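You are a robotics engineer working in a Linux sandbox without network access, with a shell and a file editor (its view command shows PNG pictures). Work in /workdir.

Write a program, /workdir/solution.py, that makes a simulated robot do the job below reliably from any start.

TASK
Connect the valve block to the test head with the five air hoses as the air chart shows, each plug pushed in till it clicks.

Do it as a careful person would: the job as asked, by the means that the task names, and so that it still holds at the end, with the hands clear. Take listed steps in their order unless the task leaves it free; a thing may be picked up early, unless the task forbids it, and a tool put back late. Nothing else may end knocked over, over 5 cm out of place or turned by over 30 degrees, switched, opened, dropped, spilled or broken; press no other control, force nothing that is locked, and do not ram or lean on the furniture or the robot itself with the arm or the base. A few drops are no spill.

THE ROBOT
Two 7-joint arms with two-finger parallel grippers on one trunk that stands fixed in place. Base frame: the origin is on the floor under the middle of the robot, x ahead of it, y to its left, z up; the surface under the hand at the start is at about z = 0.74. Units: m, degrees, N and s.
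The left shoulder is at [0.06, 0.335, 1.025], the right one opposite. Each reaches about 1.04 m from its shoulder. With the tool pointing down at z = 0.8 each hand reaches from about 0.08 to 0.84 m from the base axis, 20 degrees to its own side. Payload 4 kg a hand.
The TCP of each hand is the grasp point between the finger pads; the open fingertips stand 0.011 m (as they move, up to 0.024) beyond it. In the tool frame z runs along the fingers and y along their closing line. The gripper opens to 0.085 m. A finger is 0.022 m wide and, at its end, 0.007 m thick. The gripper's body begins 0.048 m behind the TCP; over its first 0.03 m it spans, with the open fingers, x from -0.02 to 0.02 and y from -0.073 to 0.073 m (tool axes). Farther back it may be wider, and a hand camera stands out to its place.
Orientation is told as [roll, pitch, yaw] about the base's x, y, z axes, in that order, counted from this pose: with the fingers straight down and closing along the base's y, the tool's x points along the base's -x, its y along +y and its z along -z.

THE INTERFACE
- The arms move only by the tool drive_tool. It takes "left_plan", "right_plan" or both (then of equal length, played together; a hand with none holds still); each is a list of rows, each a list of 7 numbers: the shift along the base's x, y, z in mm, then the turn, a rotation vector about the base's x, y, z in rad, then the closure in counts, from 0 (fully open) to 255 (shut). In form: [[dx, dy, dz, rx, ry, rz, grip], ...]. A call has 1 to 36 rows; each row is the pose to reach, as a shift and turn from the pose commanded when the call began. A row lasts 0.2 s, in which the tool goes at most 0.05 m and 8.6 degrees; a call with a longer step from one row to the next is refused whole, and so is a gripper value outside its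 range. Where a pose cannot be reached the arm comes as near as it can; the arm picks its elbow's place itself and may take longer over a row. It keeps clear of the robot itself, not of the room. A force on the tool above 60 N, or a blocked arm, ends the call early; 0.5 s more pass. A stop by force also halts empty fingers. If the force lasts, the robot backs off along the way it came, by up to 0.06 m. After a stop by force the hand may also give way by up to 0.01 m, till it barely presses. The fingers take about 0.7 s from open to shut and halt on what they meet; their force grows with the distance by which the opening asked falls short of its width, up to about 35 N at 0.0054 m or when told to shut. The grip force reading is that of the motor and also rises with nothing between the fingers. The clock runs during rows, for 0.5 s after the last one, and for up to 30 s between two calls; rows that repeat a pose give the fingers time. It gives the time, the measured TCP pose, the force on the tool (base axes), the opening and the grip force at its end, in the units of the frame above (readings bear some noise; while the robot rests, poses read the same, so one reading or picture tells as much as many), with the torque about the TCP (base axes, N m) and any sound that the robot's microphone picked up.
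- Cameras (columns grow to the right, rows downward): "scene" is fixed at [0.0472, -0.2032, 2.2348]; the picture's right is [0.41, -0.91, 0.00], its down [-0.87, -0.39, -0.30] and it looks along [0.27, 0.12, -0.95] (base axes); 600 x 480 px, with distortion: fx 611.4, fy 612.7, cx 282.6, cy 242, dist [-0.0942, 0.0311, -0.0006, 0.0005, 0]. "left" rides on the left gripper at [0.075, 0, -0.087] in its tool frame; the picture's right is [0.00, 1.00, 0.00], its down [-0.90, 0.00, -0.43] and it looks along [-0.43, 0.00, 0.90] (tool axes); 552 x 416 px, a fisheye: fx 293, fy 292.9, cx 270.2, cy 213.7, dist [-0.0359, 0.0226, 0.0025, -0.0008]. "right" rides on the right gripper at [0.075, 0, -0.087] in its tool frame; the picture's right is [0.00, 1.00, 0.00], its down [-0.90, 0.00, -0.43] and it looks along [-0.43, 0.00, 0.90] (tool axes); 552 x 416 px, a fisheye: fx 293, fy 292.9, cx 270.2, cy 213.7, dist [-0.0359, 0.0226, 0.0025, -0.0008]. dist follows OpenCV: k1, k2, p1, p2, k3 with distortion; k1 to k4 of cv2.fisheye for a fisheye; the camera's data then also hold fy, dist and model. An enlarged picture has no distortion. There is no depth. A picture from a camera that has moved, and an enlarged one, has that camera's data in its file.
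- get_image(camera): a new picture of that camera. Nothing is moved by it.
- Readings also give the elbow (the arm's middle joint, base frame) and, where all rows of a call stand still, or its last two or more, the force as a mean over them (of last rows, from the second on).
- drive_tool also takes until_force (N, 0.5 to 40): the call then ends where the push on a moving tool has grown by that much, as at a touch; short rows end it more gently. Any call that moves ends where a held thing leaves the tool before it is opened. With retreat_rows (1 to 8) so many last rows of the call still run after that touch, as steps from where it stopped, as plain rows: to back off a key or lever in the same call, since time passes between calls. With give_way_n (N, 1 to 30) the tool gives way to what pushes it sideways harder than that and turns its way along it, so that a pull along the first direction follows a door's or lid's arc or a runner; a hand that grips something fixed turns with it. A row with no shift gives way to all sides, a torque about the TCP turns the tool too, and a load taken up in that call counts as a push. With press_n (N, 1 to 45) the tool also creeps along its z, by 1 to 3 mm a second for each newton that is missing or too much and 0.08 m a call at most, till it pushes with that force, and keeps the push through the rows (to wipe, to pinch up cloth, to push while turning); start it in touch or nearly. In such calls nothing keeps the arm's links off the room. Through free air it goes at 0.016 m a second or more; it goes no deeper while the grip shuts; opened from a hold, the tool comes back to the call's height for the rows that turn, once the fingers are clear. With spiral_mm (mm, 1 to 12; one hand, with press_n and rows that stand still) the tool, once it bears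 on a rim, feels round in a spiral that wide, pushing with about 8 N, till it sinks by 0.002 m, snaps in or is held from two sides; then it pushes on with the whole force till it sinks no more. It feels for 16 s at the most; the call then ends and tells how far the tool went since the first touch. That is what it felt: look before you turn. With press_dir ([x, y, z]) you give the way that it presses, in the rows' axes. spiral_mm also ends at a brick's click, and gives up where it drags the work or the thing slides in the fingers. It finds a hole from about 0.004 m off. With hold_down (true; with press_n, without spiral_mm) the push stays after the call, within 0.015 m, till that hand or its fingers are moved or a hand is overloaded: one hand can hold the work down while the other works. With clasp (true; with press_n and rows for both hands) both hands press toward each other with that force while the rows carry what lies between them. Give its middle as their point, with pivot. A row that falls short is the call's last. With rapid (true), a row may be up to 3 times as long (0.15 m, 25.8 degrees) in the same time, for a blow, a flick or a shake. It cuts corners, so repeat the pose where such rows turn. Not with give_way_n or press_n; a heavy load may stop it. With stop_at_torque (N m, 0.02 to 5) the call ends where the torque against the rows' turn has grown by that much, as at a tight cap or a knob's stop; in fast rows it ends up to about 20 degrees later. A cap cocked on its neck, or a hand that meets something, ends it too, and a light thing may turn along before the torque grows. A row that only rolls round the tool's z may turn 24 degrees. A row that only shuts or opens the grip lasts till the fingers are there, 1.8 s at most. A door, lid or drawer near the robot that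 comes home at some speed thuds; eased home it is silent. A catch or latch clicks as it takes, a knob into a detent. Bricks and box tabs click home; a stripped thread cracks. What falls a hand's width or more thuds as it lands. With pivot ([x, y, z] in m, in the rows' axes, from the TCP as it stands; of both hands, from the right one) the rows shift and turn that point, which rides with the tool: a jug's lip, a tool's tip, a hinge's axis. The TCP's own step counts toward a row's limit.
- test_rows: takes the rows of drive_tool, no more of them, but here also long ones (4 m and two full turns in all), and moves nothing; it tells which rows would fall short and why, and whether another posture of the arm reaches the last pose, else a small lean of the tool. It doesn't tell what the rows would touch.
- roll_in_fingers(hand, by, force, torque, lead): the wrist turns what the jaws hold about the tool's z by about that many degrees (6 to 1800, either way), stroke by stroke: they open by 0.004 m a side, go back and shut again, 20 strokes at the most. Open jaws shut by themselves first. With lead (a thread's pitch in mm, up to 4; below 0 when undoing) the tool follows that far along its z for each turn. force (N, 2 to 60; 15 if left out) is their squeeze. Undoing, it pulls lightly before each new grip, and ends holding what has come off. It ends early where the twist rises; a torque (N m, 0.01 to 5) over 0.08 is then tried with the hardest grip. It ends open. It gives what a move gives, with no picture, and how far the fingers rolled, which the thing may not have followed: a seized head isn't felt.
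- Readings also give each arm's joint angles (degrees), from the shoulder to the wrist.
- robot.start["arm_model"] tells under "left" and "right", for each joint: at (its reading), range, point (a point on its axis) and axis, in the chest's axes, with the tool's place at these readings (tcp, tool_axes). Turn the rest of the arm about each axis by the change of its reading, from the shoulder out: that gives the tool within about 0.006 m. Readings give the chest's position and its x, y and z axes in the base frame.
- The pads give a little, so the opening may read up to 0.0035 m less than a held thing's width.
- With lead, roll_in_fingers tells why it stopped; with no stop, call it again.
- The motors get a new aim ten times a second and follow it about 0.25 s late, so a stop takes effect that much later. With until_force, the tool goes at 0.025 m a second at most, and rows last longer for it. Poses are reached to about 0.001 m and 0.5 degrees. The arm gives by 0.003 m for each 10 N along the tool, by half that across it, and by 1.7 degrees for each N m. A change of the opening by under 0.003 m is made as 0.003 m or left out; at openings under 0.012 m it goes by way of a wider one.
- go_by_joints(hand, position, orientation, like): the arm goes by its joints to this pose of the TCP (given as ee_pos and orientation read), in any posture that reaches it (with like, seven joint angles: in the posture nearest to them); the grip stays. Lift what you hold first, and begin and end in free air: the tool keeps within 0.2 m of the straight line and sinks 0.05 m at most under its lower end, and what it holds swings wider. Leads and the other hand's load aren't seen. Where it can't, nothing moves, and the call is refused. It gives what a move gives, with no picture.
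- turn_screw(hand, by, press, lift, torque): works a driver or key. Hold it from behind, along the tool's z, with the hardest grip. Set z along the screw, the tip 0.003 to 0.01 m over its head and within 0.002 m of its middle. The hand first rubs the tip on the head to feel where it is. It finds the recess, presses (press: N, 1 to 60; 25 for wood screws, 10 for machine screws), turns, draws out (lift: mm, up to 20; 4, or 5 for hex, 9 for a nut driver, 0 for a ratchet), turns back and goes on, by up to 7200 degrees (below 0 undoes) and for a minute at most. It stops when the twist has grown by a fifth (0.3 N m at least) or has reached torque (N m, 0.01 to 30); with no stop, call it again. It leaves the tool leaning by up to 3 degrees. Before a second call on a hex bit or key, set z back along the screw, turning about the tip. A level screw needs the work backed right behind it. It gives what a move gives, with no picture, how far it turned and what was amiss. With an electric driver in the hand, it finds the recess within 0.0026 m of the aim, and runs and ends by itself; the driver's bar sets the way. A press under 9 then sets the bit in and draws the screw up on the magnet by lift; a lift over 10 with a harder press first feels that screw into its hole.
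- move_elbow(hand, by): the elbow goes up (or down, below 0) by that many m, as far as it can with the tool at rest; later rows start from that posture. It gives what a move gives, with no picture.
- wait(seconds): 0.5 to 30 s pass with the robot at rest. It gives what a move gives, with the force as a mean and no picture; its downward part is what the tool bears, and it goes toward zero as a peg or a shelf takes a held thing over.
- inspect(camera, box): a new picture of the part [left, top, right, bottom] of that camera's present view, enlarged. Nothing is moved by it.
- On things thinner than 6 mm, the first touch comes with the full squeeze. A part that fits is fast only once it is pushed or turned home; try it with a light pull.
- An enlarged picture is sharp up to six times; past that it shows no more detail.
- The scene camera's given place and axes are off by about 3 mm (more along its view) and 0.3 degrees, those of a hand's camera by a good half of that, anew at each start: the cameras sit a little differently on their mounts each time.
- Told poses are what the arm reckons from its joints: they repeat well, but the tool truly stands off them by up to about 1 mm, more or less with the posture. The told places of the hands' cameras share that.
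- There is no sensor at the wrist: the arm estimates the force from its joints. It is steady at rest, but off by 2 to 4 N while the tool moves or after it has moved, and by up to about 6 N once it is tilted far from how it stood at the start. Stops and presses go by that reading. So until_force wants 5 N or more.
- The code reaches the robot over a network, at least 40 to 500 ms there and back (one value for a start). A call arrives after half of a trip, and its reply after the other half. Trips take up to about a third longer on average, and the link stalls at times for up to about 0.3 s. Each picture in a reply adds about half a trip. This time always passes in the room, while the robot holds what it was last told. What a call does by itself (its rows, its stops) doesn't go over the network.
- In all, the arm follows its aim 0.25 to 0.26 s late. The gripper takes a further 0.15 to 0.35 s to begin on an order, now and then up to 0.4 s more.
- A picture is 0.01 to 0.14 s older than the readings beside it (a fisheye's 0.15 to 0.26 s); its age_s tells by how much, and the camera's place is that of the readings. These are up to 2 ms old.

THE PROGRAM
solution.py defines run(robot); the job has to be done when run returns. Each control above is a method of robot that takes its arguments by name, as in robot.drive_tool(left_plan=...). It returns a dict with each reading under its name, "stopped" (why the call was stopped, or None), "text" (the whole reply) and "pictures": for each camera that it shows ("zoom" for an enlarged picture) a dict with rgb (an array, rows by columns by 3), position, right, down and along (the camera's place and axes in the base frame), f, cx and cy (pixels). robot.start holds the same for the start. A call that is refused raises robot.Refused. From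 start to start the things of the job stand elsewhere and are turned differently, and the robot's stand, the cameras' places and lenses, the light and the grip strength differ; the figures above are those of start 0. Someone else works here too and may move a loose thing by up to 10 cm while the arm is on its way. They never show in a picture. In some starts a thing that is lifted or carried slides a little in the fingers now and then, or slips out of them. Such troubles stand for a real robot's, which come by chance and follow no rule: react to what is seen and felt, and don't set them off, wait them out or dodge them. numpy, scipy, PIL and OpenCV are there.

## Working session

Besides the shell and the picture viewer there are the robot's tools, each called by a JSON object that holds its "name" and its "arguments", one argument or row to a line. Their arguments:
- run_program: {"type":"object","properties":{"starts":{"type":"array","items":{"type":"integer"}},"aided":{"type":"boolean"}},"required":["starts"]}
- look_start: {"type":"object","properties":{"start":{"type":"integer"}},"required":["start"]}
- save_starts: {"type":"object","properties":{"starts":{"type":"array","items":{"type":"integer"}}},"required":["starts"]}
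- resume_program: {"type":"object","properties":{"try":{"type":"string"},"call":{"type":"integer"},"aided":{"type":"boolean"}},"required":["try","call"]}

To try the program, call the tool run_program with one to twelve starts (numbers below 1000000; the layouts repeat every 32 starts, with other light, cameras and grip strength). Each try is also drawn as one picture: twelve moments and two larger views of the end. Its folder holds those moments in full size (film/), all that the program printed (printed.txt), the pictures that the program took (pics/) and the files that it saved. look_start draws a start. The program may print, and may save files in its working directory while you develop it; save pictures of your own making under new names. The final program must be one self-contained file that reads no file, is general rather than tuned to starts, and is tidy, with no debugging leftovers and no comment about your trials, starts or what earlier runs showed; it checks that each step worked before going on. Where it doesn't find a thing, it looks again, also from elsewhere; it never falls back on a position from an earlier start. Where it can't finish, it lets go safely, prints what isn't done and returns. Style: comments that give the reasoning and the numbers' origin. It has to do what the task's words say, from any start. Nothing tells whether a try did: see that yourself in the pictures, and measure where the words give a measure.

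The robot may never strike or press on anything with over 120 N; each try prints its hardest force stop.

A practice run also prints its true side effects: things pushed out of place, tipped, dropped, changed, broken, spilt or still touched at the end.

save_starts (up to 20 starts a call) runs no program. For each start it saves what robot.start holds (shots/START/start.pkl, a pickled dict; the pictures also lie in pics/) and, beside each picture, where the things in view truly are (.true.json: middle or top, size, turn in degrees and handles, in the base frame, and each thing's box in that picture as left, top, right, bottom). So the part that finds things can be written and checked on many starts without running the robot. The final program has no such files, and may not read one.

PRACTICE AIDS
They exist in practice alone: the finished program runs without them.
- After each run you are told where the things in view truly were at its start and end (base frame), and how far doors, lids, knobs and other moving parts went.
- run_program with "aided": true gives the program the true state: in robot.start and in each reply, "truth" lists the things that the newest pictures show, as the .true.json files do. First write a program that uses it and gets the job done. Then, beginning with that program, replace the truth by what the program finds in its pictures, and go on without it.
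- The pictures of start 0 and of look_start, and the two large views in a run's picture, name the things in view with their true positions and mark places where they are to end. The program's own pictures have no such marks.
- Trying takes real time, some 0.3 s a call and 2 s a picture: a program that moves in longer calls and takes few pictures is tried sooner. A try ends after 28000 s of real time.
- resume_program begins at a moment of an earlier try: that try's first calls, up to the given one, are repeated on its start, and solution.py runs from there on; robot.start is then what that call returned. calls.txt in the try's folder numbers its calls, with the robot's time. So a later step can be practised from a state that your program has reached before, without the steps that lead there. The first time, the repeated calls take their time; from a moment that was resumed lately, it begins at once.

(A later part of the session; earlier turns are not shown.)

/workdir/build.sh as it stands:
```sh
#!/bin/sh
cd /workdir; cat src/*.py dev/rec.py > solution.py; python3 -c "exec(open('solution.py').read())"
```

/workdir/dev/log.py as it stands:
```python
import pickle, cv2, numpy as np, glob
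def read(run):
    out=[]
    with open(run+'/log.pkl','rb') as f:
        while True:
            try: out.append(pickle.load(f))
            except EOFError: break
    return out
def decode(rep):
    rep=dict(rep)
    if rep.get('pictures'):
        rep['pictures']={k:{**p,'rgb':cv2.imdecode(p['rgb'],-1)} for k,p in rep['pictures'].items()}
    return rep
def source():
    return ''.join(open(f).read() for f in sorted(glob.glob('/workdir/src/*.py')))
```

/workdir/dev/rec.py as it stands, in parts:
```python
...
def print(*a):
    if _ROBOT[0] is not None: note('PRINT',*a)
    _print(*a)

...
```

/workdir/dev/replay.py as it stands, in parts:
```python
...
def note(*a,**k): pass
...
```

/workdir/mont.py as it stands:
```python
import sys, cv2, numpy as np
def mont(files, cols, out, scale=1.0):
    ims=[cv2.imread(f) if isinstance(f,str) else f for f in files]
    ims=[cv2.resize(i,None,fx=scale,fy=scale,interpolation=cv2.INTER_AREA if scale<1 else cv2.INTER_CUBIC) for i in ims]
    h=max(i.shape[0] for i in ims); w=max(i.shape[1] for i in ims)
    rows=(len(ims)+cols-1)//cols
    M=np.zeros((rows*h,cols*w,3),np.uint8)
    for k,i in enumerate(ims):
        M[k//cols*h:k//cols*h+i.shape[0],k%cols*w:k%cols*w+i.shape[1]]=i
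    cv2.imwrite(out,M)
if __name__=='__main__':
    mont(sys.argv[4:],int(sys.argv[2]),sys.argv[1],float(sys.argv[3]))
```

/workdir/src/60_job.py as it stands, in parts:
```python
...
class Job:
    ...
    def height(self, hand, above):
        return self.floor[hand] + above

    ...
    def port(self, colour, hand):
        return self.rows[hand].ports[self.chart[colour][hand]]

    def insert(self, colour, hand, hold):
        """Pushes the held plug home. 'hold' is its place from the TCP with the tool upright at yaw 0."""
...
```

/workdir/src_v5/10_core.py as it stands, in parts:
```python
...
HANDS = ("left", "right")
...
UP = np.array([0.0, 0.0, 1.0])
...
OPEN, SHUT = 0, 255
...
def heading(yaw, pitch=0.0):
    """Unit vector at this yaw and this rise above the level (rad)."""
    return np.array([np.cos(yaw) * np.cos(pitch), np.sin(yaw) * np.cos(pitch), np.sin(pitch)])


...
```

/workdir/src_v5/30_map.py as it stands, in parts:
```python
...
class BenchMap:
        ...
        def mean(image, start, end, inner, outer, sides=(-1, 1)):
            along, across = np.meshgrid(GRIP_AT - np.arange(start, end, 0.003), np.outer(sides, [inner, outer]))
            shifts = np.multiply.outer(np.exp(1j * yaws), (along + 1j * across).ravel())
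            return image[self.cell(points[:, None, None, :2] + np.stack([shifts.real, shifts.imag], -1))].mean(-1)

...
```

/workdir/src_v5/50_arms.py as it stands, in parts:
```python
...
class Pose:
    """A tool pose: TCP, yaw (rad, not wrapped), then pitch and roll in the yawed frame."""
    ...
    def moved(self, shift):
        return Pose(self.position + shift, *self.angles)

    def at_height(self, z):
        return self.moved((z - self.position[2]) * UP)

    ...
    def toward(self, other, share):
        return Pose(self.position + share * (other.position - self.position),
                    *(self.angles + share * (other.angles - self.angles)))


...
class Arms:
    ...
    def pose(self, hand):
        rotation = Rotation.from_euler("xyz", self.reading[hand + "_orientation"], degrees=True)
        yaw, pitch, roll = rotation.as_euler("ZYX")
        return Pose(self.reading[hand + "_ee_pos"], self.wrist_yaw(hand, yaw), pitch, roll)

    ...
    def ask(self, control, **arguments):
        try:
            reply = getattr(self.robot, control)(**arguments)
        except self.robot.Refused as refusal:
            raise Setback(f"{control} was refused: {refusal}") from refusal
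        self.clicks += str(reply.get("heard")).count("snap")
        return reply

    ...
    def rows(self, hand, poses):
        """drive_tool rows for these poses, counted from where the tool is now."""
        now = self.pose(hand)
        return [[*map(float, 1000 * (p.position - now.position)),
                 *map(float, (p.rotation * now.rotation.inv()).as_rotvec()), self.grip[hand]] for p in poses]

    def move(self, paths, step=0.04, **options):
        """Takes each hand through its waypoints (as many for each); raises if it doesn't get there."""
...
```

View /workdir/runs/028_start35/film.png

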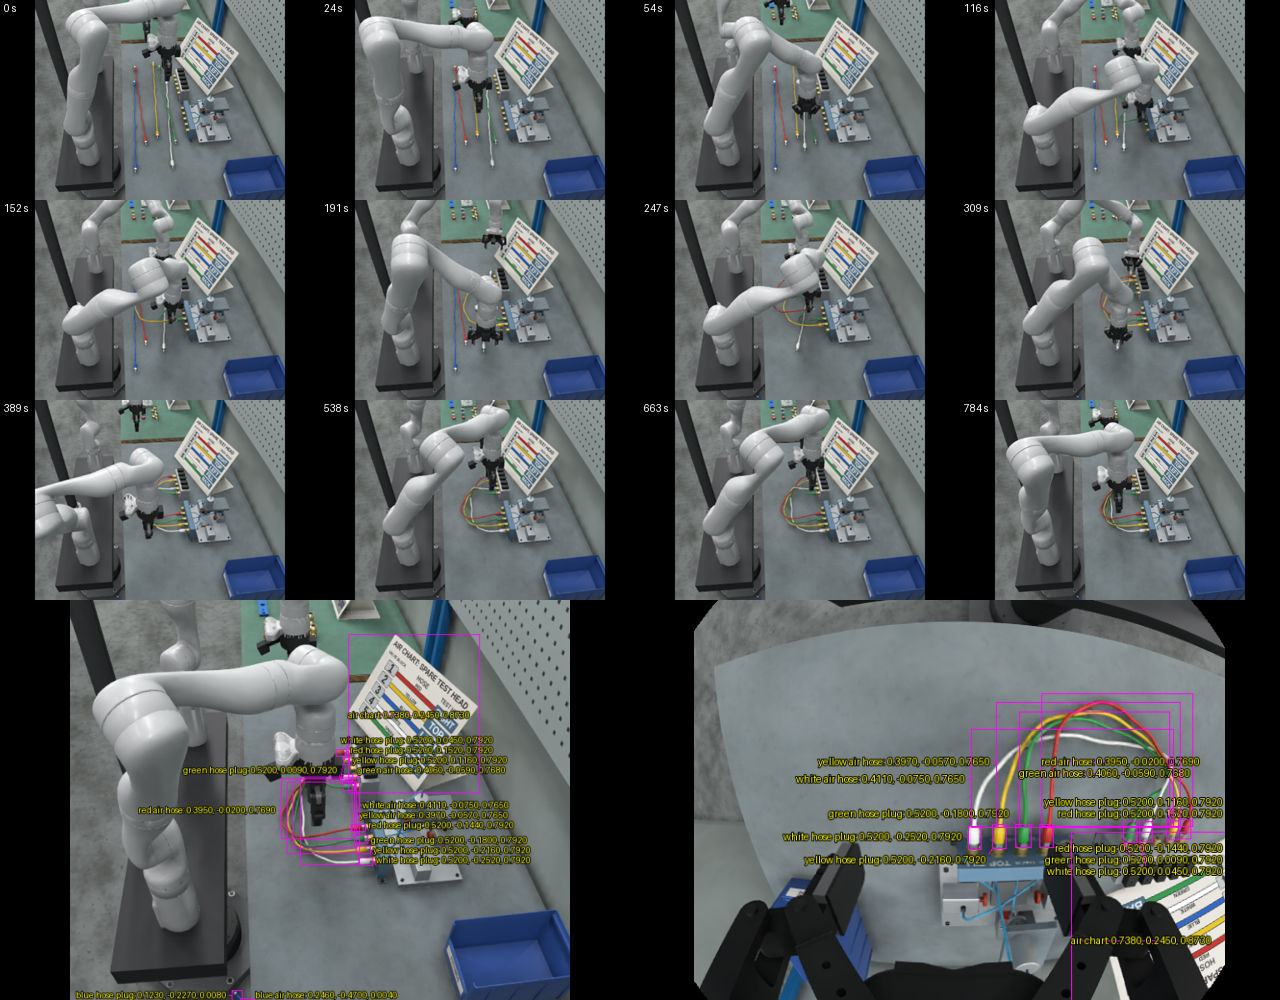

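```bash
cd /workdir && python mont.py view/m.png 2 1 runs/028_start35/map_052.png runs/028_start35/map_076.png runs/028_start35/map_092.png runs/028_start35/map_125.png; cat > t28.py <<'EOF'
import sys; sys.path.insert(0,'dev')
from log import *
L=read(sys.argv[1]); a,b=int(sys.argv[2]),int(sys.argv[3]); cs=sys.argv[4:]
for i in range(a,b):
    n,kw,r,_=L[i]
    T=[t for t in r.get('truth',[]) if t['name'].split()[0] in cs]
    print(i,n,r.get('time',''),r.get('left_ee_pos',''),r.get('right_ee_pos',''),r.get('heard',''),' | '.join('%s %s'%(t['name'][0]+t['name'][-4:],t['centre']) for t in T))
EOF
python t28.py runs/028_start35 88 126 blue red | cut -c1-330
```

```text
88 drive_tool 211.9 [0.5309, 0.2334, 0.7705] [0.4169, -0.2949, 0.8895]  bhose [0.283, -0.124, 0.744] | bplug [0.295, 0.16, 0.748] | bplug [0.27, -0.409, 0.748] | rhose [0.317, 0.018, 0.744] | rplug [0.306, 0.303, 0.748] | rplug [0.329, -0.267, 0.748]
89 drive_tool 213.7 [0.5307, 0.2323, 0.8898] [0.4168, -0.2949, 0.8894]  bhose [0.283, -0.124, 0.744] | bplug [0.295, 0.16, 0.748] | bplug [0.27, -0.409, 0.748] | rhose [0.317, 0.018, 0.744] | rplug [0.306, 0.303, 0.748] | rplug [0.329, -0.267, 0.748]
90 drive_tool 217.7 [0.38, 0.181, 1.0405] [0.3803, -0.2806, 1.0392]  bhose [0.283, -0.124, 0.744] | bplug [0.295, 0.16, 0.748] | bplug [0.27, -0.409, 0.748] | rhose [0.317, 0.018, 0.744] | rplug [0.306, 0.303, 0.748] | rplug [0.329, -0.267, 0.748]
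91 get_image     bhose [0.283, -0.124, 0.744] | bplug [0.295, 0.16, 0.748] | bplug [0.27, -0.409, 0.748] | rhose [0.317, 0.018, 0.744] | rplug [0.306, 0.303, 0.748] | rplug [0.329, -0.267, 0.748]
92 get_image     bhose [0.283, -0.124, 0.744] | bplug [0.295, 0.16, 0.748] | bplug [0.27, -0.409, 0.748] | rhose [0.317, 0.018, 0.744] | rplug [0.306, 0.303, 0.748] | rplug [0.329, -0.267, 0.748]
93 drive_tool 224.6 [0.3063, 0.3653, 0.8897] [0.3271, -0.3295, 0.8897]  bhose [0.283, -0.124, 0.744] | bplug [0.295, 0.16, 0.748] | bplug [0.27, -0.409, 0.748] | rhose [0.317, 0.018, 0.744] | rplug [0.306, 0.303, 0.748] | rplug [0.329, -0.267, 0.748]
94 inspect     bhose [0.283, -0.124, 0.744] | bplug [0.295, 0.16, 0.748] | bplug [0.27, -0.409, 0.748] | rhose [0.317, 0.018, 0.744] | rplug [0.306, 0.303, 0.748] | rplug [0.329, -0.267, 0.748]
95 inspect     bhose [0.283, -0.124, 0.744] | bplug [0.295, 0.16, 0.748] | bplug [0.27, -0.409, 0.748] | rhose [0.317, 0.018, 0.744] | rplug [0.306, 0.303, 0.748] | rplug [0.329, -0.267, 0.748]
96 drive_tool 229.1 [0.3074, 0.2924, 0.7902] [0.3291, -0.2554, 0.7894]  bhose [0.283, -0.124, 0.744] | bplug [0.295, 0.16, 0.748] | bplug [0.27, -0.409, 0.748] | rhose [0.317, 0.018, 0.744] | rplug [0.306, 0.303, 0.748] | rplug [0.329, -0.267, 0.748]
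97 drive_tool 231.5 [0.3074, 0.2927, 0.7651] [0.3292, -0.2555, 0.7895]  bhose [0.283, -0.124, 0.744] | bplug [0.295, 0.16, 0.748] | bplug [0.27, -0.409, 0.748] | rhose [0.317, 0.018, 0.744] | rplug [0.306, 0.303, 0.748] | rplug [0.329, -0.267, 0.748]
98 drive_tool 233.6 [0.3075, 0.2927, 0.765] [0.3289, -0.2562, 0.7641]  bhose [0.283, -0.124, 0.744] | bplug [0.295, 0.16, 0.748] | bplug [0.27, -0.409, 0.748] | rhose [0.317, 0.018, 0.744] | rplug [0.306, 0.303, 0.748] | rplug [0.329, -0.267, 0.748]
99 drive_tool 235.6 [0.3074, 0.2927, 0.765] [0.3291, -0.2562, 0.7643]  bhose [0.283, -0.124, 0.744] | bplug [0.295, 0.16, 0.748] | bplug [0.27, -0.409, 0.748] | rhose [0.317, 0.018, 0.744] | rplug [0.307, 0.303, 0.748] | rplug [0.329, -0.267, 0.748]
100 drive_tool 247.0 [0.4549, 0.1507, 0.8497] [0.4546, -0.1431, 0.8492] thud, thud, thud bhose [0.246, -0.47, 0.004] | bplug [0.265, -0.746, 0.008] | bplug [0.123, -0.227, 0.008] | rhose [0.342, 0.004, 0.788] | rplug [0.465, 0.151, 0.833] | rplug [0.465, -0.143, 0.833]
101 drive_tool 248.8 [0.4813, 0.1515, 0.8333] [0.4546, -0.1433, 0.8493]  bhose [0.246, -0.47, 0.004] | bplug [0.265, -0.746, 0.008] | bplug [0.123, -0.227, 0.008] | rhose [0.355, 0.007, 0.781] | rplug [0.491, 0.152, 0.816] | rplug [0.465, -0.143, 0.833]
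102 inspect     bhose [0.246, -0.47, 0.004] | bplug [0.265, -0.746, 0.008] | bplug [0.123, -0.227, 0.008] | rhose [0.355, 0.007, 0.781] | rplug [0.491, 0.152, 0.817] | rplug [0.465, -0.143, 0.833]
103 drive_tool 251.5 [0.4812, 0.151, 0.8101] [0.4546, -0.1432, 0.8493]  bhose [0.246, -0.47, 0.004] | bplug [0.265, -0.746, 0.008] | bplug [0.123, -0.227, 0.008] | rhose [0.352, 0.005, 0.777] | rplug [0.49, 0.151, 0.793] | rplug [0.465, -0.143, 0.833]
104 drive_tool 257.3 [0.5109, 0.152, 0.8097] [0.4546, -0.1432, 0.8493] snap bhose [0.246, -0.47, 0.004] | bplug [0.265, -0.746, 0.008] | bplug [0.123, -0.227, 0.008] | rhose [0.368, 0.01, 0.777] | rplug [0.52, 0.152, 0.792] | rplug [0.465, -0.143, 0.833]
105 drive_tool 259.1 [0.5109, 0.152, 0.8097] [0.4546, -0.1432, 0.8493]  bhose [0.246, -0.47, 0.004] | bplug [0.265, -0.746, 0.008] | bplug [0.123, -0.227, 0.008] | rhose [0.368, 0.01, 0.777] | rplug [0.52, 0.152, 0.792] | rplug [0.465, -0.143, 0.833]
106 drive_tool 260.8 [0.5116, 0.1524, 0.8904] [0.4545, -0.1432, 0.8493]  bhose [0.246, -0.47, 0.004] | bplug [0.265, -0.746, 0.008] | bplug [0.123, -0.227, 0.008] | rhose [0.368, 0.01, 0.777] | rplug [0.52, 0.152, 0.792] | rplug [0.465, -0.143, 0.833]
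107 drive_tool 262.6 [0.4918, 0.2325, 0.9197] [0.4546, -0.143, 0.8493]  bhose [0.246, -0.47, 0.004] | bplug [0.265, -0.746, 0.008] | bplug [0.123, -0.227, 0.008] | rhose [0.368, 0.01, 0.776] | rplug [0.52, 0.152, 0.792] | rplug [0.465, -0.143, 0.833]
108 drive_tool 264.4 [0.4919, 0.2321, 0.9196] [0.4813, -0.1434, 0.8319]  bhose [0.246, -0.47, 0.004] | bplug [0.265, -0.746, 0.008] | bplug [0.123, -0.227, 0.008] | rhose [0.379, 0.006, 0.771] | rplug [0.52, 0.152, 0.792] | rplug [0.492, -0.144, 0.816]
109 inspect     bhose [0.246, -0.47, 0.004] | bplug [0.265, -0.746, 0.008] | bplug [0.123, -0.227, 0.008] | rhose [0.379, 0.006, 0.772] | rplug [0.52, 0.152, 0.792] | rplug [0.492, -0.144, 0.816]
110 drive_tool 267.2 [0.4918, 0.2321, 0.9195] [0.4801, -0.1426, 0.8086]  bhose [0.246, -0.47, 0.004] | bplug [0.265, -0.746, 0.008] | bplug [0.123, -0.227, 0.008] | rhose [0.376, 0.008, 0.765] | rplug [0.52, 0.152, 0.792] | rplug [0.49, -0.143, 0.792]
111 drive_tool 272.5 [0.4916, 0.232, 0.9197] [0.5101, -0.1436, 0.8089] snap bhose [0.246, -0.47, 0.004] | bplug [0.265, -0.746, 0.008] | bplug [0.123, -0.227, 0.008] | rhose [0.39, 0.005, 0.766] | rplug [0.52, 0.152, 0.792] | rplug [0.52, -0.144, 0.792]
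112 drive_tool 274.1 [0.4916, 0.232, 0.9197] [0.5102, -0.1436, 0.8089]  bhose [0.246, -0.47, 0.004] | bplug [0.265, -0.746, 0.008] | bplug [0.123, -0.227, 0.008] | rhose [0.39, 0.005, 0.766] | rplug [0.52, 0.152, 0.792] | rplug [0.52, -0.144, 0.792]
113 drive_tool 275.9 [0.4916, 0.232, 0.9197] [0.5105, -0.1432, 0.8889]  bhose [0.246, -0.47, 0.004] | bplug [0.265, -0.746, 0.008] | bplug [0.123, -0.227, 0.008] | rhose [0.39, 0.005, 0.766] | rplug [0.52, 0.152, 0.792] | rplug [0.52, -0.144, 0.792]
114 drive_tool 278.5 [0.3793, 0.1799, 1.0403] [0.3795, -0.2807, 1.0394]  bhose [0.246, -0.47, 0.004] | bplug [0.265, -0.746, 0.008] | bplug [0.123, -0.227, 0.008] | rhose [0.39, 0.005, 0.766] | rplug [0.52, 0.152, 0.792] | rplug [0.52, -0.144, 0.792]
115 get_image     bhose [0.246, -0.47, 0.004] | bplug [0.265, -0.746, 0.008] | bplug [0.123, -0.227, 0.008] | rhose [0.39, 0.005, 0.766] | rplug [0.52, 0.152, 0.792] | rplug [0.52, -0.144, 0.792]
116 get_image     bhose [0.246, -0.47, 0.004] | bplug [0.265, -0.746, 0.008] | bplug [0.123, -0.227, 0.008] | rhose [0.39, 0.005, 0.766] | rplug [0.52, 0.152, 0.792] | rplug [0.52, -0.144, 0.792]
117 drive_tool 282.7 [0.4501, 0.0597, 1.0397] [0.45, -0.1589, 1.039]  bhose [0.246, -0.47, 0.004] | bplug [0.265, -0.746, 0.008] | bplug [0.123, -0.227, 0.008] | rhose [0.39, 0.005, 0.766] | rplug [0.52, 0.152, 0.792] | rplug [0.52, -0.144, 0.792]
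118 get_image     bhose [0.246, -0.47, 0.004] | bplug [0.265, -0.746, 0.008] | bplug [0.123, -0.227, 0.008] | rhose [0.39, 0.005, 0.766] | rplug [0.52, 0.152, 0.792] | rplug [0.52, -0.144, 0.792]
119 get_image     bhose [0.246, -0.47, 0.004] | bplug [0.265, -0.746, 0.008] | bplug [0.123, -0.227, 0.008] | rhose [0.39, 0.005, 0.766] | rplug [0.52, 0.152, 0.792] | rplug [0.52, -0.144, 0.792]
120 drive_tool 287.8 [0.3298, 0.3213, 1.0402] [0.33, -0.4207, 1.0393]  bhose [0.246, -0.47, 0.004] | bplug [0.265, -0.746, 0.008] | bplug [0.123, -0.227, 0.008] | rhose [0.39, 0.005, 0.766] | rplug [0.52, 0.152, 0.792] | rplug [0.52, -0.144, 0.792]
121 drive_tool 290.2 [0.42, 0.1798, 1.1396] [0.4199, -0.2996, 1.1407]  bhose [0.246, -0.47, 0.004] | bplug [0.265, -0.746, 0.008] | bplug [0.123, -0.227, 0.008] | rhose [0.39, 0.005, 0.766] | rplug [0.52, 0.152, 0.792] | rplug [0.52, -0.144, 0.792]
122 go_by_joints 293.4 [0.4196, 0.1799, 1.14] [0.4197, -0.2997, 1.1407]  bhose [0.246, -0.47, 0.004] | bplug [0.265, -0.746, 0.008] | bplug [0.123, -0.227, 0.008] | rhose [0.39, 0.005, 0.766] | rplug [0.52, 0.152, 0.792] | rplug [0.52, -0.144, 0.792]
123 drive_tool 296.6 [0.3302, 0.3201, 1.0401] [0.3307, -0.419, 1.0394]  bhose [0.246, -0.47, 0.004] | bplug [0.265, -0.746, 0.008] | bplug [0.123, -0.227, 0.008] | rhose [0.39, 0.005, 0.766] | rplug [0.52, 0.152, 0.792] | rplug [0.52, -0.144, 0.792]
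124 get_image     bhose [0.246, -0.47, 0.004] | bplug [0.265, -0.746, 0.008] | bplug [0.123, -0.227, 0.008] | rhose [0.39, 0.005, 0.766] | rplug [0.52, 0.152, 0.792] | rplug [0.52, -0.144, 0.792]
125 get_image     bhose [0.246, -0.47, 0.004] | bplug [0.265, -0.746, 0.008] | bplug [0.123, -0.227, 0.008] | rhose [0.39, 0.005, 0.766] | rplug [0.52, 0.152, 0.792] | rplug [0.52, -0.144, 0.792]
```

View /workdir/view/m.png

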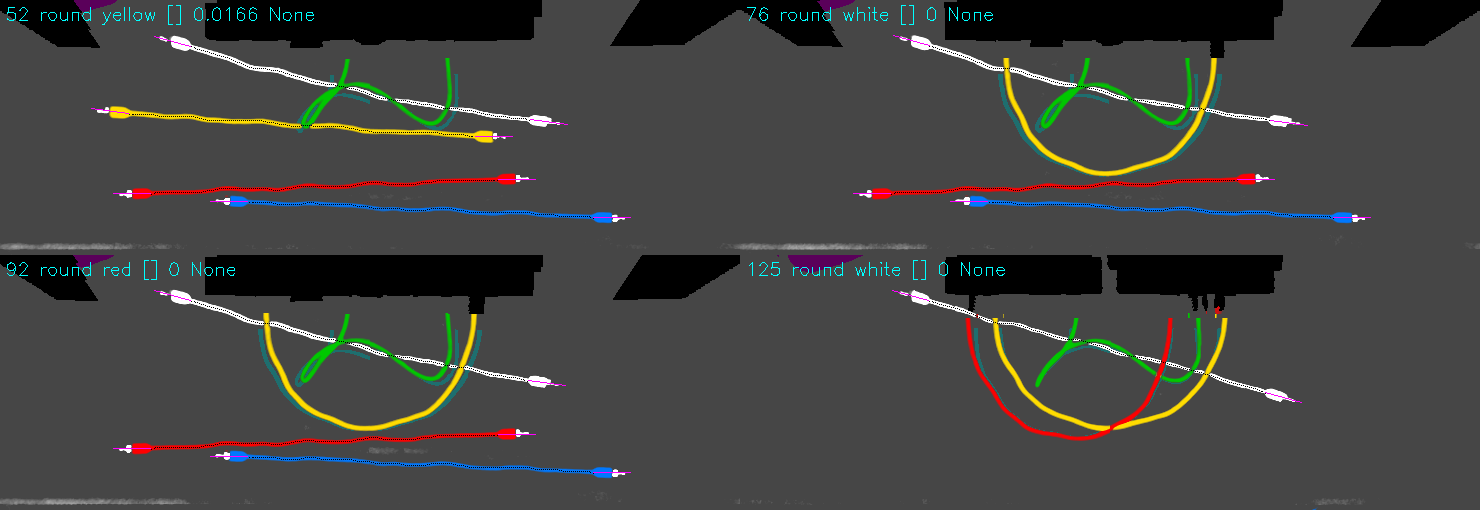

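```bash
cd /workdir && cat > t29.py <<'EOF'
import sys,re,os; sys.path.insert(0,'dev')
from log import *
def plugs(r):
    out={}
    for t in r.get('truth',[]):
        if t['name'].endswith('plug'): out.setdefault(t['name'].split()[0],[]).append(np.array(t['centre']))
    return {c:sorted(v,key=lambda p:-p[1]) for c,v in out.items() if len(v)==2}
n=0
for d in sys.argv[1:]:
    L=read(d); T=open(d+'/notes.txt').read().splitlines()
    rounds=[(int(re.match(r'\[(\d+)',l)[1]),k) for k,l in enumerate(T) if ' round ' in l]
    xp=None
    for (a,k),(b,_) in zip(rounds,rounds[1:]):
        if ' lying ' not in T[k+1]: continue
        c=T[k+1].split()[2]; A,B=plugs(L[a][2]),plugs(L[b][2])
        if c not in A: continue
        n+=1
        xp=max([p[0] for r in L[-8:] for v in plugs(r[2]).values() for p in v if abs(p[2]-0.792)<0.003],default=0)+0.01
        for o in A:
            if o==c or o not in B or A[o][0][2]>0.77: continue
            mv=[q-p for p,q in zip(A[o],B[o])]
            gap=np.mean(A[c],0)[0]-np.mean(A[o],0)[0]
            if max(map(np.linalg.norm,mv))>0.015 or 0<gap<0.06:
                print(d[5:],a,c,'at %.3f'%(np.mean(A[c],0)[0]-xp),'other',o,'gap %.3f'%gap,'moved',np.round(1000*mv[0][:2]),np.round(1000*mv[1][:2]))
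print(n,'carries')
EOF
python t29.py runs/018* runs/019* runs/020* runs/028*
```

```text
028_start33 111 red at -0.220 other blue gap 0.048 moved [-1.  0.] [-2.  1.]
028_start34 30 yellow at -0.090 other red gap 0.024 moved [-1.  2.] [-18.  10.]
028_start35 28 green at -0.060 other yellow gap 0.059 moved [0. 0.] [0. 0.]
028_start35 92 red at -0.213 other blue gap 0.035 moved [-172. -387.] [  -5. -337.]
028_start35 92 red at -0.213 other white gap -0.151 moved [0. 0.] [-20.   4.]
028_start36 37 green at -0.071 other white gap 0.104 moved [ 3. -9.] [-18.  -1.]
028_start37 39 white at -0.128 other red gap 0.057 moved [0. 0.] [0. 0.]
028_start37 39 white at -0.128 other green gap -0.066 moved [-18.  11.] [-3.  7.]
028_start37 63 yellow at -0.125 other green gap -0.053 moved [-19. -21.] [-21.  16.]
028_start40 44 blue at -0.236 other red gap 0.010 moved [-12. -16.] [ 2. -9.]
028_start40 143 yellow at -0.023 other white gap 0.058 moved [ 4. -2.] [ 1. -2.]
26 carries
```

```bash
cd /workdir && head -8 runs/020_start0/notes.txt | cut -c1-200; head -5 runs/017_start0/notes.txt | cut -c1-200; sed -n 262,320p src/40_plan.py
```

```text
[17] round blue 2.94 shift yellow left g1.43 at [0.488 0.253] yaw 96 by [-0.025 -0.055] turn 12 o17
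[28] round white 1.34 shift red right g1.12 at [ 0.344 -0.158] yaw -102 by [-0.055 -0.023] turn 0 o17
[39] round white 0.69 shift green right g0.33 at [ 0.261 -0.305] yaw 255 by [ 0.026 -0.031] turn 0 o24
[50] round white 0.669 shift green left g0.27 at [0.292 0.21 ] yaw 98 by [0.02  0.003] turn 0 o24
[60] hold white left [ 10.9   0.2 -17.5] 1.31 0.4088469 [ 10.   -0.7 -16.9] tilt 2 yaw -86.0
[62] press white left [14.  -0.3 -0.5] [-0.4  1.7 -0. ] 1 d from two [ 10.2  -0.6 -16.9] tilt 2 yaw -91.0
[67] hold white right [ 10.9   0.1 -16.9] 2.25 0.342433 [ 10.5   0.1 -16.3] tilt 2 yaw -99.0
[69] press white right [14.1  0.6 -1. ] [ 0.4  2.8 -0.2] 1 d from two [ 10.7   0.2 -16.4] tilt 3 yaw -89.0
[17] survey
[17] PRINT True
        if plug is None:
            rooms.append(abs(places - now[end]) - 0.04)
        if len(self.plugs[colour]) == 2:                            # both hands work at once
            rooms.append((chains[:, 0] - chains[:, -1]).imag - 0.27)
        others = {other: self.finger_room(distances, places, yaws) for other, distances in self.rooms.items() if other != colour}
        return places, yaws, np.min(rooms, 0), self.finger_room(self.hanging_room, places, yaws), others

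    def can_take(self, colour, among_loops=False):
        """Whether this hose's loose plugs can be gripped as they lie: cleanly, or by parting the loops."""
        rooms = [self.plug_rooms(colour, hand, self.chains[colour][None])[2:] for hand in self.plugs[colour]]
        return all(min([own, *others.values()]) > 0 and (among_loops or loops > 0) for own, loops, others in rooms)

    # ---- the order of connecting ----

    def costs_of(self, colour, chains, travel):
        """With this hose lying as each of the chains (after a hand's travel): the trouble if it is
        connected before each loose hose, and if after it. Its own place holds what no order helps."""
        k = self.loose.index(colour)
        before, after = np.zeros((2, len(chains), len(self.loose)))
        others = [(j, other) for j, other in enumerate(self.loose) if j != k]
        # A hose is mapped to 1 mm; five of six forecasts for a moved one hold to within this doubt.
        doubt = 0.007 + 0.08 * travel if np.any(travel) else 0.001
        for hand in self.plugs[colour]:
            places, yaws, own, loops, rooms = self.plug_rooms(colour, hand, chains)
            # The further a plug lies toward a fixture, inside the loops or over the bench's edge,
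            # the more moves it takes to get it out.
            offset = places - flat(self.bench.middle)
            depth = np.max([np.clip(np.minimum(offset.real + 0.07, 0.29 - abs(offset.imag)), 0, 0.1),
                            self.fenced(places) * (offset.real - FRONT_LIMIT), FRONT_EDGE - offset.real], 0)
            before[:, k] += lacking(np.minimum(own, loops), doubt) * (1 + 4 * depth)
            for other in self.connected:
                before[:, k] += 0.15 * lacking(self.loop_gap(other, places), doubt)
            for j, other in others:
                before[:, j] += 0.8 * lacking(rooms[other], doubt)
                # Loops hang within 15 mm of their forecast, and the fingers need 15 more.
                after[:, j] += 0.7 * lacking(self.loop_gap(other, places) - 0.025, doubt + 0.015)
        after[:, k] = before[:, k]
        # Points 5 mm apart along the hose and its plugs, with its radius there.
        shares = np.linspace(-0.75, LINKS + 0.75, 125)
        link = np.clip(shares.astype(int), 0, LINKS - 1)
        line = chains[:, link] + (shares - link) * np.diff(chains)[:, link]
        radius = np.where(abs(shares - LINKS / 2) > LINKS / 2 - 0.3, SLEEVE_RADIUS, HOSE_RADIUS)
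        for j, other in others:
            # A hose that is drawn from under another one takes that along; all else equal, far ones go first.
            nearer = self.chains[other].real.mean() - chains.real.mean(-1)
            before[:, j] += 0.4 * self.under[colour, other] + 0.3 * np.maximum(nearer, 0)
            after[:, j] += 0.4 * self.under[other, colour] + 0.3 * np.maximum(-nearer, 0)
            for hand in self.plugs[other]:
                place, yaw, _, _, rooms = self.plug_rooms(other, hand, self.chains[other][None])
                before[:, j] += 0.7 * lacking(self.loop_gap(colour, place) - 0.025, 0.016)
                local = (line - place) * np.exp(-1j * yaw)
                room = np.maximum(abs(local.real) - PAD_HALF, abs(local.imag) - GRIP_OPENING / 2 - FINGER_THICKNESS)
                room = (room - radius).min(-1) - 0.001 if np.any(travel) else rooms[colour]
                after[:, j] += 0.8 * lacking(room, doubt)
        return before, after

    def troubles(self, costs):
        """The trouble of each order, given the costs of each hose going before each other one."""
        turn = np.argsort(self.orders)
```

```bash
cd /workdir && python - <<'EOF'
s=open('t29.py').read()
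s=s.replace("""        if ' lying ' not in T[k+1]: continue
        c=T[k+1].split()[2]; A,B""","""        if ' lying ' not in T[k+1] and ' hold ' not in T[k+1]: continue
        c=T[k+1].split()[2]; A,B""")
open('t29.py','w').write(s)
EOF
python t29.py runs/018* runs/019* runs/020*
```

```text
018_start10 121 yellow at -0.061 other white gap 0.027 moved [-5. -4.] [ 1. -2.]
018_start14 118 blue at -0.213 other red gap 0.020 moved [-1.  1.] [-1. -1.]
018_start7 50 green at -0.036 other yellow gap 0.060 moved [-115.  -46.] [ 27. -34.]
018_start7 50 green at -0.036 other white gap 0.073 moved [-48. -34.] [-18. -10.]
018_start7 133 red at -0.220 other blue gap 0.044 moved [-1.  2.] [-2.  7.]
018_start9 19 yellow at -0.030 other white gap 0.085 moved [  0. -11.] [ 4. 20.]
018_start9 102 blue at -0.238 other red gap 0.005 moved [0. 0.] [-1.  0.]
019_start15 63 blue at -0.215 other red gap 0.004 moved [-39. -16.] [ 2. -5.]
019_start15 114 green at -0.049 other white gap -0.015 moved [-13.  -8.] [-10.   1.]
019_start18 71 yellow at -0.052 other white gap 0.063 moved [-3.  9.] [-28.   8.]
019_start18 95 green at -0.174 other blue gap 0.028 moved [2. 3.] [-31.   7.]
019_start6 39 green at -0.116 other blue gap 0.121 moved [0. 0.] [-23.   4.]
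019_start6 39 green at -0.116 other red gap -0.042 moved [2. 3.] [-110.   63.]
020_start0 50 white at -0.060 other yellow gap 0.013 moved [-1.  3.] [-1. -1.]
020_start0 120 red at -0.204 other blue gap 0.015 moved [0. 0.] [2. 1.]
020_start0 120 red at -0.204 other green gap 0.036 moved [1. 1.] [0. 0.]
020_start11 98 white at -0.106 other blue gap 0.041 moved [-1.  1.] [-1.  0.]
020_start11 158 blue at -0.156 other green gap 0.043 moved [-1.  0.] [0. 0.]
020_start11 182 green at -0.199 other red gap 0.047 moved [1. 5.] [-8.  7.]
020_start12 32 green at -0.090 other yellow gap 0.080 moved [0. 0.] [-85.   2.]
020_start12 102 yellow at -0.214 other blue gap 0.035 moved [-1. -1.] [0. 0.]
020_start12 102 yellow at -0.214 other red gap 0.044 moved [0. 0.] [0. 0.]
020_start12 126 blue at -0.249 other red gap 0.009 moved [1. 0.] [ 0. -1.]
020_start13 28 green at -0.107 other white gap 0.020 moved [-1.  1.] [-22.   1.]
020_start13 74 yellow at -0.057 other white gap 0.089 moved [0. 0.] [-15.  11.]
020_start13 98 white at -0.154 other red gap 0.064 moved [-16.  -6.] [ 0. -5.]
020_start13 139 red at -0.227 other blue gap 0.039 moved [-1.  2.] [-2.  4.]
020_start16 266 green at -0.105 other yellow gap -0.013 moved [14. 24.] [-4. 24.]
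020_start16 314 red at -0.247 other blue gap 0.020 moved [-1. -1.] [-1.  0.]
020_start19 111 green at -0.040 other white gap 0.003 moved [0. 0.] [-1. -1.]
57 carries
```

```bash
cd /workdir && cat dev/resume.py; cat dev/exp_fault.py; python - <<'EOF'
import sys; sys.path.insert(0,'dev')
from log import *
L=read('runs/028_start35'); print([t for t in L[100][2]['truth'] if t['name'].startswith('red')])
for r in L[100][1]['left_plan'][::2]: print(np.round(r,2))
EOF
```

```text
# usage: python dev/resume.py RUN:CALL ... ; builds solution.py that takes up the job state of those runs
exec(open('/workdir/dev/replay.py').read())
import subprocess
S={}
for a in sys.argv[1:]:
    if ':' not in a: continue
    d,i=a.split(':'); P=Past('runs/'+d); j=P.job; i=int(i)
    t=[l[2]['time'] for l in P.L[:i+1] if 'time' in l[2]][-1]
    S[a]=dict(pos=P.L[i][2]['left_ee_pos'],t=t,mount={h:j.arms.mount[h].tolist() for h in HANDS},bal={h:j.arms.balance[h].tolist() for h in HANDS},
      off={h:j.arms.offset[h].tolist() for h in HANDS},rows={h:(w.middle.tolist(),float(w.yaw)) for h,w in j.rows.items()},seated=sorted(P.seated(i)))
subprocess.run('./build.sh',shell=True)
extra=''.join(open(a).read() for a in sys.argv[1:] if ':' not in a)
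open('solution.py','a').write('''
_S=%r
_init=Job.__init__
def __init__(self,robot):
    robot.start=dict(robot.start); robot.start['pictures']={h:robot.get_image(camera=h)['pictures'][h] for h in HANDS}
    _init(self,robot)
    s=min(_S.values(),key=lambda s:abs(s['t']-robot.start['time'])+1000*np.abs(np.subtract(s['pos'],robot.start['left_ee_pos'])).sum())
    a=self.arms
    for h in HANDS: a.mount[h],a.balance[h],a.offset[h]=np.array(s['mount'][h]),np.array(s['bal'][h]),np.array(s['off'][h])
    self.rows={h:Row(np.array(m),y) for h,(m,y) in s['rows'].items()}; self.rows['left'].boxes=VALVE_BLOCK; self.rows['right'].boxes=TEST_HEAD
    self.middle=np.mean([r.middle for r in self.rows.values()],0); self.floor={h:r.middle[2]-PORT_HEIGHT for h,r in self.rows.items()}
    self.chart=%r; self.seated=set(map(tuple,s['seated']))
    _pk.dump((a.mount,a.balance,{h:(w.middle,w.yaw) for h,w in self.rows.items()}),open('setup.pkl','wb'))
Job.__init__=__init__
Job.MAX_ROUNDS=14
'''%(S,CHART)+extra)
print({k:v['seated'] for k,v in S.items()})

_rng=np.random.default_rng()
Job.MAX_ROUNDS=40
PLAN={'drop':{(int(_rng.integers(1,5)),'left'),(int(_rng.integers(2,5)),'right')},'pull':['proud','gone']}
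_mh=Job.measure_hold
def measure_hold(self,colour,hand,hold):
    done=5-len(dict(self.missing()))
    if (done,hand) in PLAN['drop']:
        PLAN['drop'].discard((done,hand)); note('FAULT drop',colour,hand)
        self.arms.set_grip({hand:counts(0.03)}); self.arms.call('wait',seconds=1); self.arms.set_grip({hand:SHUT})
    return _mh(self,colour,hand,hold)
_cs=Job.check_seats
def check_seats(self):
    while PLAN['pull']:
        kind=PLAN['pull'].pop(); colour=COLOURS[_rng.integers(5)]; hand='left' if kind=='proud' else 'right'
        if _rng.random()<0.5: hand='right' if hand=='left' else 'left'
        note('FAULT',kind,colour,hand); row=self.rows[hand]; a=self.arms
        pose=Pose(self.port(colour,hand)-(GRIP_AT-NIPPLE_END)*row.inward+0.0175*UP,row.yaw)
        self.approach({hand:pose.at_height(self.height(hand,self.TRAVEL))})
        try:
            self.take(colour,{hand:pose},GRIP_OPENING)
            a.move({hand:[a.pose(hand).moved(-0.02*row.inward)]},step=0.004)
            if kind=='proud': a.move({hand:[pose.moved(-0.005*row.inward)]},step=0.004,until_force=8)
        except Setback as e: note('fault failed',e)
        self.let_go([hand])
    _cs(self)
Job.measure_hold=measure_hold; Job.check_seats=check_seats
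[{'name': 'red air hose', 'centre': [0.342, 0.004, 0.788], 'corners': [[0.317, 0.103, 0.775], [0.324, -0.106, 0.785], [0.444, -0.143, 0.833], [0.444, 0.151, 0.832]], 'top_z': 0.833}, {'name': 'red hose plug', 'centre': [0.465, 0.151, 0.833], 'size': [0.018, 0.016, 0.046], 'yaw': 90.0, 'tilt': 93, 'foot_top_z': [0.824, 0.842]}, {'name': 'red hose plug', 'centre': [0.465, -0.143, 0.833], 'size': [0.018, 0.016, 0.046], 'yaw': 89.0, 'tilt': 90, 'foot_top_z': [0.824, 0.841]}]
[ 1.90e-01 -5.00e+00  1.50e+01  0.00e+00  0.00e+00  0.00e+00  2.55e+02]
[ 5.280e+00 -1.438e+01  3.183e+01 -0.000e+00 -0.000e+00 -1.100e-01
  2.550e+02]
[ 15.06 -23.15  35.5   -0.    -0.    -0.32 255.  ]
[ 26.8  -33.67  55.3   -0.    -0.    -0.55 255.  ]
[ 38.55 -44.2   75.1   -0.    -0.    -0.77 255.  ]
[ 59.1  -62.61  85.    -0.    -0.    -0.99 255.  ]
[ 88.45 -88.92  85.    -0.    -0.    -1.19 255.  ]
[ 117.81 -115.23   85.     -0.     -0.     -1.4   255.  ]
[ 147.17 -141.54   85.     -0.     -0.     -1.61  255.  ]
```

```bash
cd /workdir && cat > dev/exp_carry.py <<'EOF'

def carry_paths(self,starts,ports):
    paths={}
    for hand,start in starts.items():
        row=self.rows[hand]
        ready = Pose(ports[hand] - 0.075 * row.inward, row.yaw).at_height(self.height(hand, self.CARRY))
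        if hand == "right": ready.position[1] = min(ready.position[1], ports["left"][1] - 0.185)
        lifted = start.moved(0.03 * UP - 0.01 * heading(start.angles[0]))
        drawn = Pose(lifted.toward(ready, 0.1).position, *lifted.toward(ready, 0.2).angles)
        bent = Pose(lifted.toward(ready, 0.3).position, *lifted.toward(ready, 0.55).angles).at_height(ready.position[2])
        paths[hand]=[start,lifted,drawn,bent,ready]
    return paths
def do(self):
    a=self.arms; a.grip={h:SHUT for h in HANDS}
    starts={h:a.pose(h) for h in HANDS}; ports={h:self.port('red',h) for h in HANDS}
    P=carry_paths(self,starts,ports)
    for k in range(len(P['left'])-1):
        for s in (0.5,1):
            a.move({h:[P[h][k].toward(P[h][k+1],s)] for h in HANDS},step=0.02)
            r=a.ask('get_image',camera='scene')
            T={t['name']:t for t in r['truth']}
            note(k,s,a.pose('left').position.round(3).tolist(),[(n[:3],T[n]['centre'],T[n].get('corners')) for n in ('red air hose','blue air hose') if n in T])
Job.do=do
EOF
python dev/resume.py 028_start35:99 dev/exp_carry.py
```

```text
{'028_start35:99': [('left', 1), ('left', 4), ('right', 2), ('right', 3)]}
```

{"name": "resume_program", "arguments": {
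  "try": "runs/028_start35",
  "call": 99,
  "aided": true
}}

```text
start 35: the program ran to its end; ended at 256 s after 18 calls; force stops 0; side effects: ah red a is still touched; ah red b is still touched; picture: runs/029_start35/film.png
truly, at the start (base frame, m): blue air hose middle [0.283, -0.124, 0.744]; blue hose plug middle [0.295, 0.16, 0.748], turned 177.0 degrees; blue hose plug middle [0.27, -0.409, 0.748], turned -3.0 degrees; red air hose middle [0.318, 0.018, 0.744]; red hose plug middle [0.306, 0.303, 0.748], turned -178.0 degrees; red hose plug middle [0.329, -0.267, 0.748], turned 2.0 degrees; green air hose middle [0.466, 0.009, 0.746]; green hose plug middle [0.463, 0.294, 0.748], turned 176.0 degrees; green hose plug middle [0.476, -0.275, 0.748], turned 2.0 degrees; yellow air hose middle [0.41, 0.051, 0.744]; yellow hose plug middle [0.429, 0.336, 0.748], turned 176.0 degrees; yellow hose plug middle [0.391, -0.233, 0.748], turned -4.0 degrees; white air hose middle [0.466, -0.124, 0.744]; white hose plug middle [0.494, 0.159, 0.748], turned 174.0 degrees; white hose plug middle [0.442, -0.408, 0.748], turned -3.0 degrees
truly, at the end (base frame, m): blue air hose middle [0.26, -0.126, 0.744]; blue hose plug middle [0.227, 0.157, 0.748], turned -175.0 degrees; blue hose plug middle [0.27, -0.41, 0.748], turned -3.0 degrees; red air hose middle [0.342, 0.003, 0.789]; red hose plug middle [0.464, 0.151, 0.833], turned 90.0 degrees; red hose plug middle [0.465, -0.144, 0.832], turned 90.0 degrees; green air hose middle [0.441, -0.047, 0.77]; green hose plug middle [0.52, 0.008, 0.792], turned 90.0 degrees; green hose plug middle [0.52, -0.18, 0.792], turned 90.0 degrees; yellow air hose middle [0.397, -0.05, 0.766]; yellow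 hose plug middle [0.52, 0.116, 0.792], turned 90.0 degrees; yellow hose plug middle [0.52, -0.216, 0.792], turned 90.0 degrees; white air hose middle [0.46, -0.032, 0.744]; white hose plug middle [0.533, 0.243, 0.748], turned 165.0 degrees; white hose plug middle [0.384, -0.307, 0.748], turned -17.0 degrees; air chart middle [0.738, 0.245, 0.873], turned -71.0 degrees
Not done: the red hose's left plug, the red hose's right plug, the blue hose's left plug, the blue hose's right plug, the white hose's left plug, the white hose's right plug
cpu 0.3
```

```bash
cd /workdir && cat runs/029_start35/notes.txt | cut -c1-420; ls runs/029_start35/pics; python - <<'EOF'
import cv2,glob,numpy as np
fs=sorted(glob.glob('runs/029_start35/pics/*scene.png'))
ims=[cv2.resize(cv2.imread(f)[130:400,190:420],None,fx=1.6,fy=1.6) for f in fs[-8:]]
cv2.imwrite('view/m.png',np.vstack([np.hstack(ims[:4]),np.hstack(ims[4:8])]))
EOF
```

```text
[4] 0 0.5 [0.308, 0.288, 0.78] [('red', [0.314, 0.018, 0.748], [[0.308, 0.277, 0.764], [0.327, -0.241, 0.763], [0.327, -0.241, 0.763], [0.308, 0.277, 0.764]]), ('blu', [0.283, -0.124, 0.744], [[0.271, -0.388, 0.748], [0.271, -0.388, 0.748], [0.294, 0.139, 0.748], [0.294, 0.139, 0.748]])]
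[6] 0 1 [0.307, 0.283, 0.795] [('red', [0.316, 0.018, 0.754], [[0.307, 0.272, 0.778], [0.328, -0.236, 0.778], [0.328, -0.236, 0.778], [0.307, 0.272, 0.778]]), ('blu', [0.283, -0.124, 0.744], [[0.271, -0.388, 0.748], [0.271, -0.388, 0.748], [0.294, 0.139, 0.748], [0.294, 0.139, 0.748]])]
[8] 1 0.5 [0.316, 0.276, 0.797] [('red', [0.298, 0.019, 0.757], [[0.314, 0.265, 0.78], [0.333, -0.231, 0.781], [0.333, -0.231, 0.781], [0.314, 0.265, 0.78]]), ('blu', [0.269, -0.125, 0.744], [[0.241, 0.137, 0.748], [0.271, -0.388, 0.748], [0.271, -0.388, 0.748], [0.241, 0.137, 0.748]])]
[10] 1 1 [0.322, 0.27, 0.801] [('red', [0.281, 0.018, 0.759], [[0.318, 0.26, 0.784], [0.337, -0.227, 0.784], [0.337, -0.227, 0.784], [0.318, 0.26, 0.784]]), ('blu', [0.262, -0.125, 0.744], [[0.23, 0.136, 0.748], [0.271, -0.388, 0.748], [0.271, -0.388, 0.748], [0.23, 0.136, 0.748]])]
[12] 2 0.5 [0.338, 0.256, 0.825] [('red', [0.283, 0.016, 0.772], [[0.332, 0.247, 0.807], [0.347, -0.217, 0.809], [0.347, -0.217, 0.809], [0.332, 0.247, 0.807]]), ('blu', [0.26, -0.126, 0.744], [[0.229, 0.136, 0.748], [0.271, -0.389, 0.748], [0.271, -0.389, 0.748], [0.229, 0.136, 0.748]])]
[14] 2 1 [0.352, 0.243, 0.85] [('red', [0.283, 0.012, 0.796], [[0.308, 0.201, 0.822], [0.341, -0.194, 0.831], [0.357, -0.208, 0.832], [0.344, 0.236, 0.832]]), ('blu', [0.26, -0.126, 0.744], [[0.229, 0.136, 0.748], [0.271, -0.389, 0.748], [0.271, -0.389, 0.748], [0.229, 0.136, 0.748]])]
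[16] 3 0.5 [0.403, 0.198, 0.85] [('red', [0.306, 0.008, 0.793], [[0.321, 0.155, 0.807], [0.297, -0.112, 0.793], [0.401, -0.176, 0.833], [0.393, 0.194, 0.833]]), ('blu', [0.26, -0.126, 0.744], [[0.229, 0.136, 0.748], [0.271, -0.389, 0.748], [0.271, -0.389, 0.748], [0.229, 0.136, 0.748]])]
[18] 3 1 [0.454, 0.151, 0.85] [('red', [0.342, 0.003, 0.789], [[0.321, 0.107, 0.779], [0.324, -0.107, 0.785], [0.444, -0.144, 0.833], [0.444, 0.151, 0.832]]), ('blu', [0.26, -0.126, 0.744], [[0.229, 0.136, 0.748], [0.271, -0.389, 0.748], [0.271, -0.389, 0.748], [0.229, 0.136, 0.748]])]
[18] PRINT Not done: the red hose's left plug, the red hose's right plug, the blue hose's left plug, the blue hose's right plug, the white hose's left plug, the white hose's right plug
[18] PRINT cpu 0.3
126_left.json
126_left.png
127_right.json
127_right.png
130_scene.json
130_scene.png
132_scene.json
132_scene.png
134_scene.json
134_scene.png
136_scene.json
136_scene.png
138_scene.json
138_scene.png
140_scene.json
140_scene.png
142_scene.json
142_scene.png
144_scene.json
144_scene.png
```

View /workdir/view/m.png

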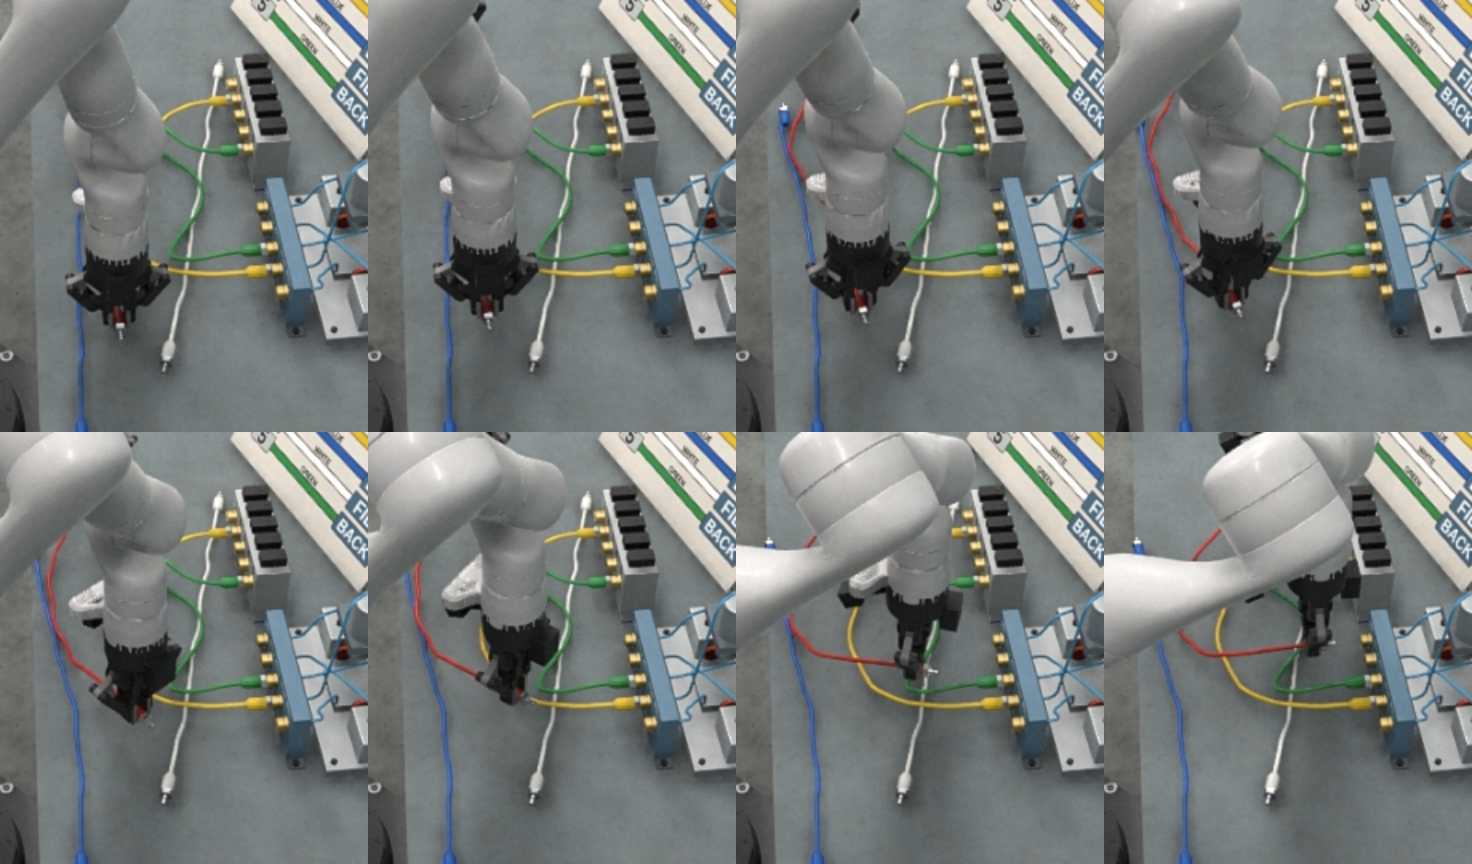

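```bash
cd /workdir && sed -i 's/lifted = start.moved(0.03 \* UP - 0.01 \* heading(start.angles\[0\]))/lifted = start.moved(0.085 * UP - 0.005 * heading(start.angles[0]))/' dev/exp_carry.py && grep -n "lifted =" dev/exp_carry.py && python dev/resume.py 028_start35:99 dev/exp_carry.py
```

```text
8:        lifted = start.moved(0.085 * UP - 0.005 * heading(start.angles[0]))
{'028_start35:99': [('left', 1), ('left', 4), ('right', 2), ('right', 3)]}
```

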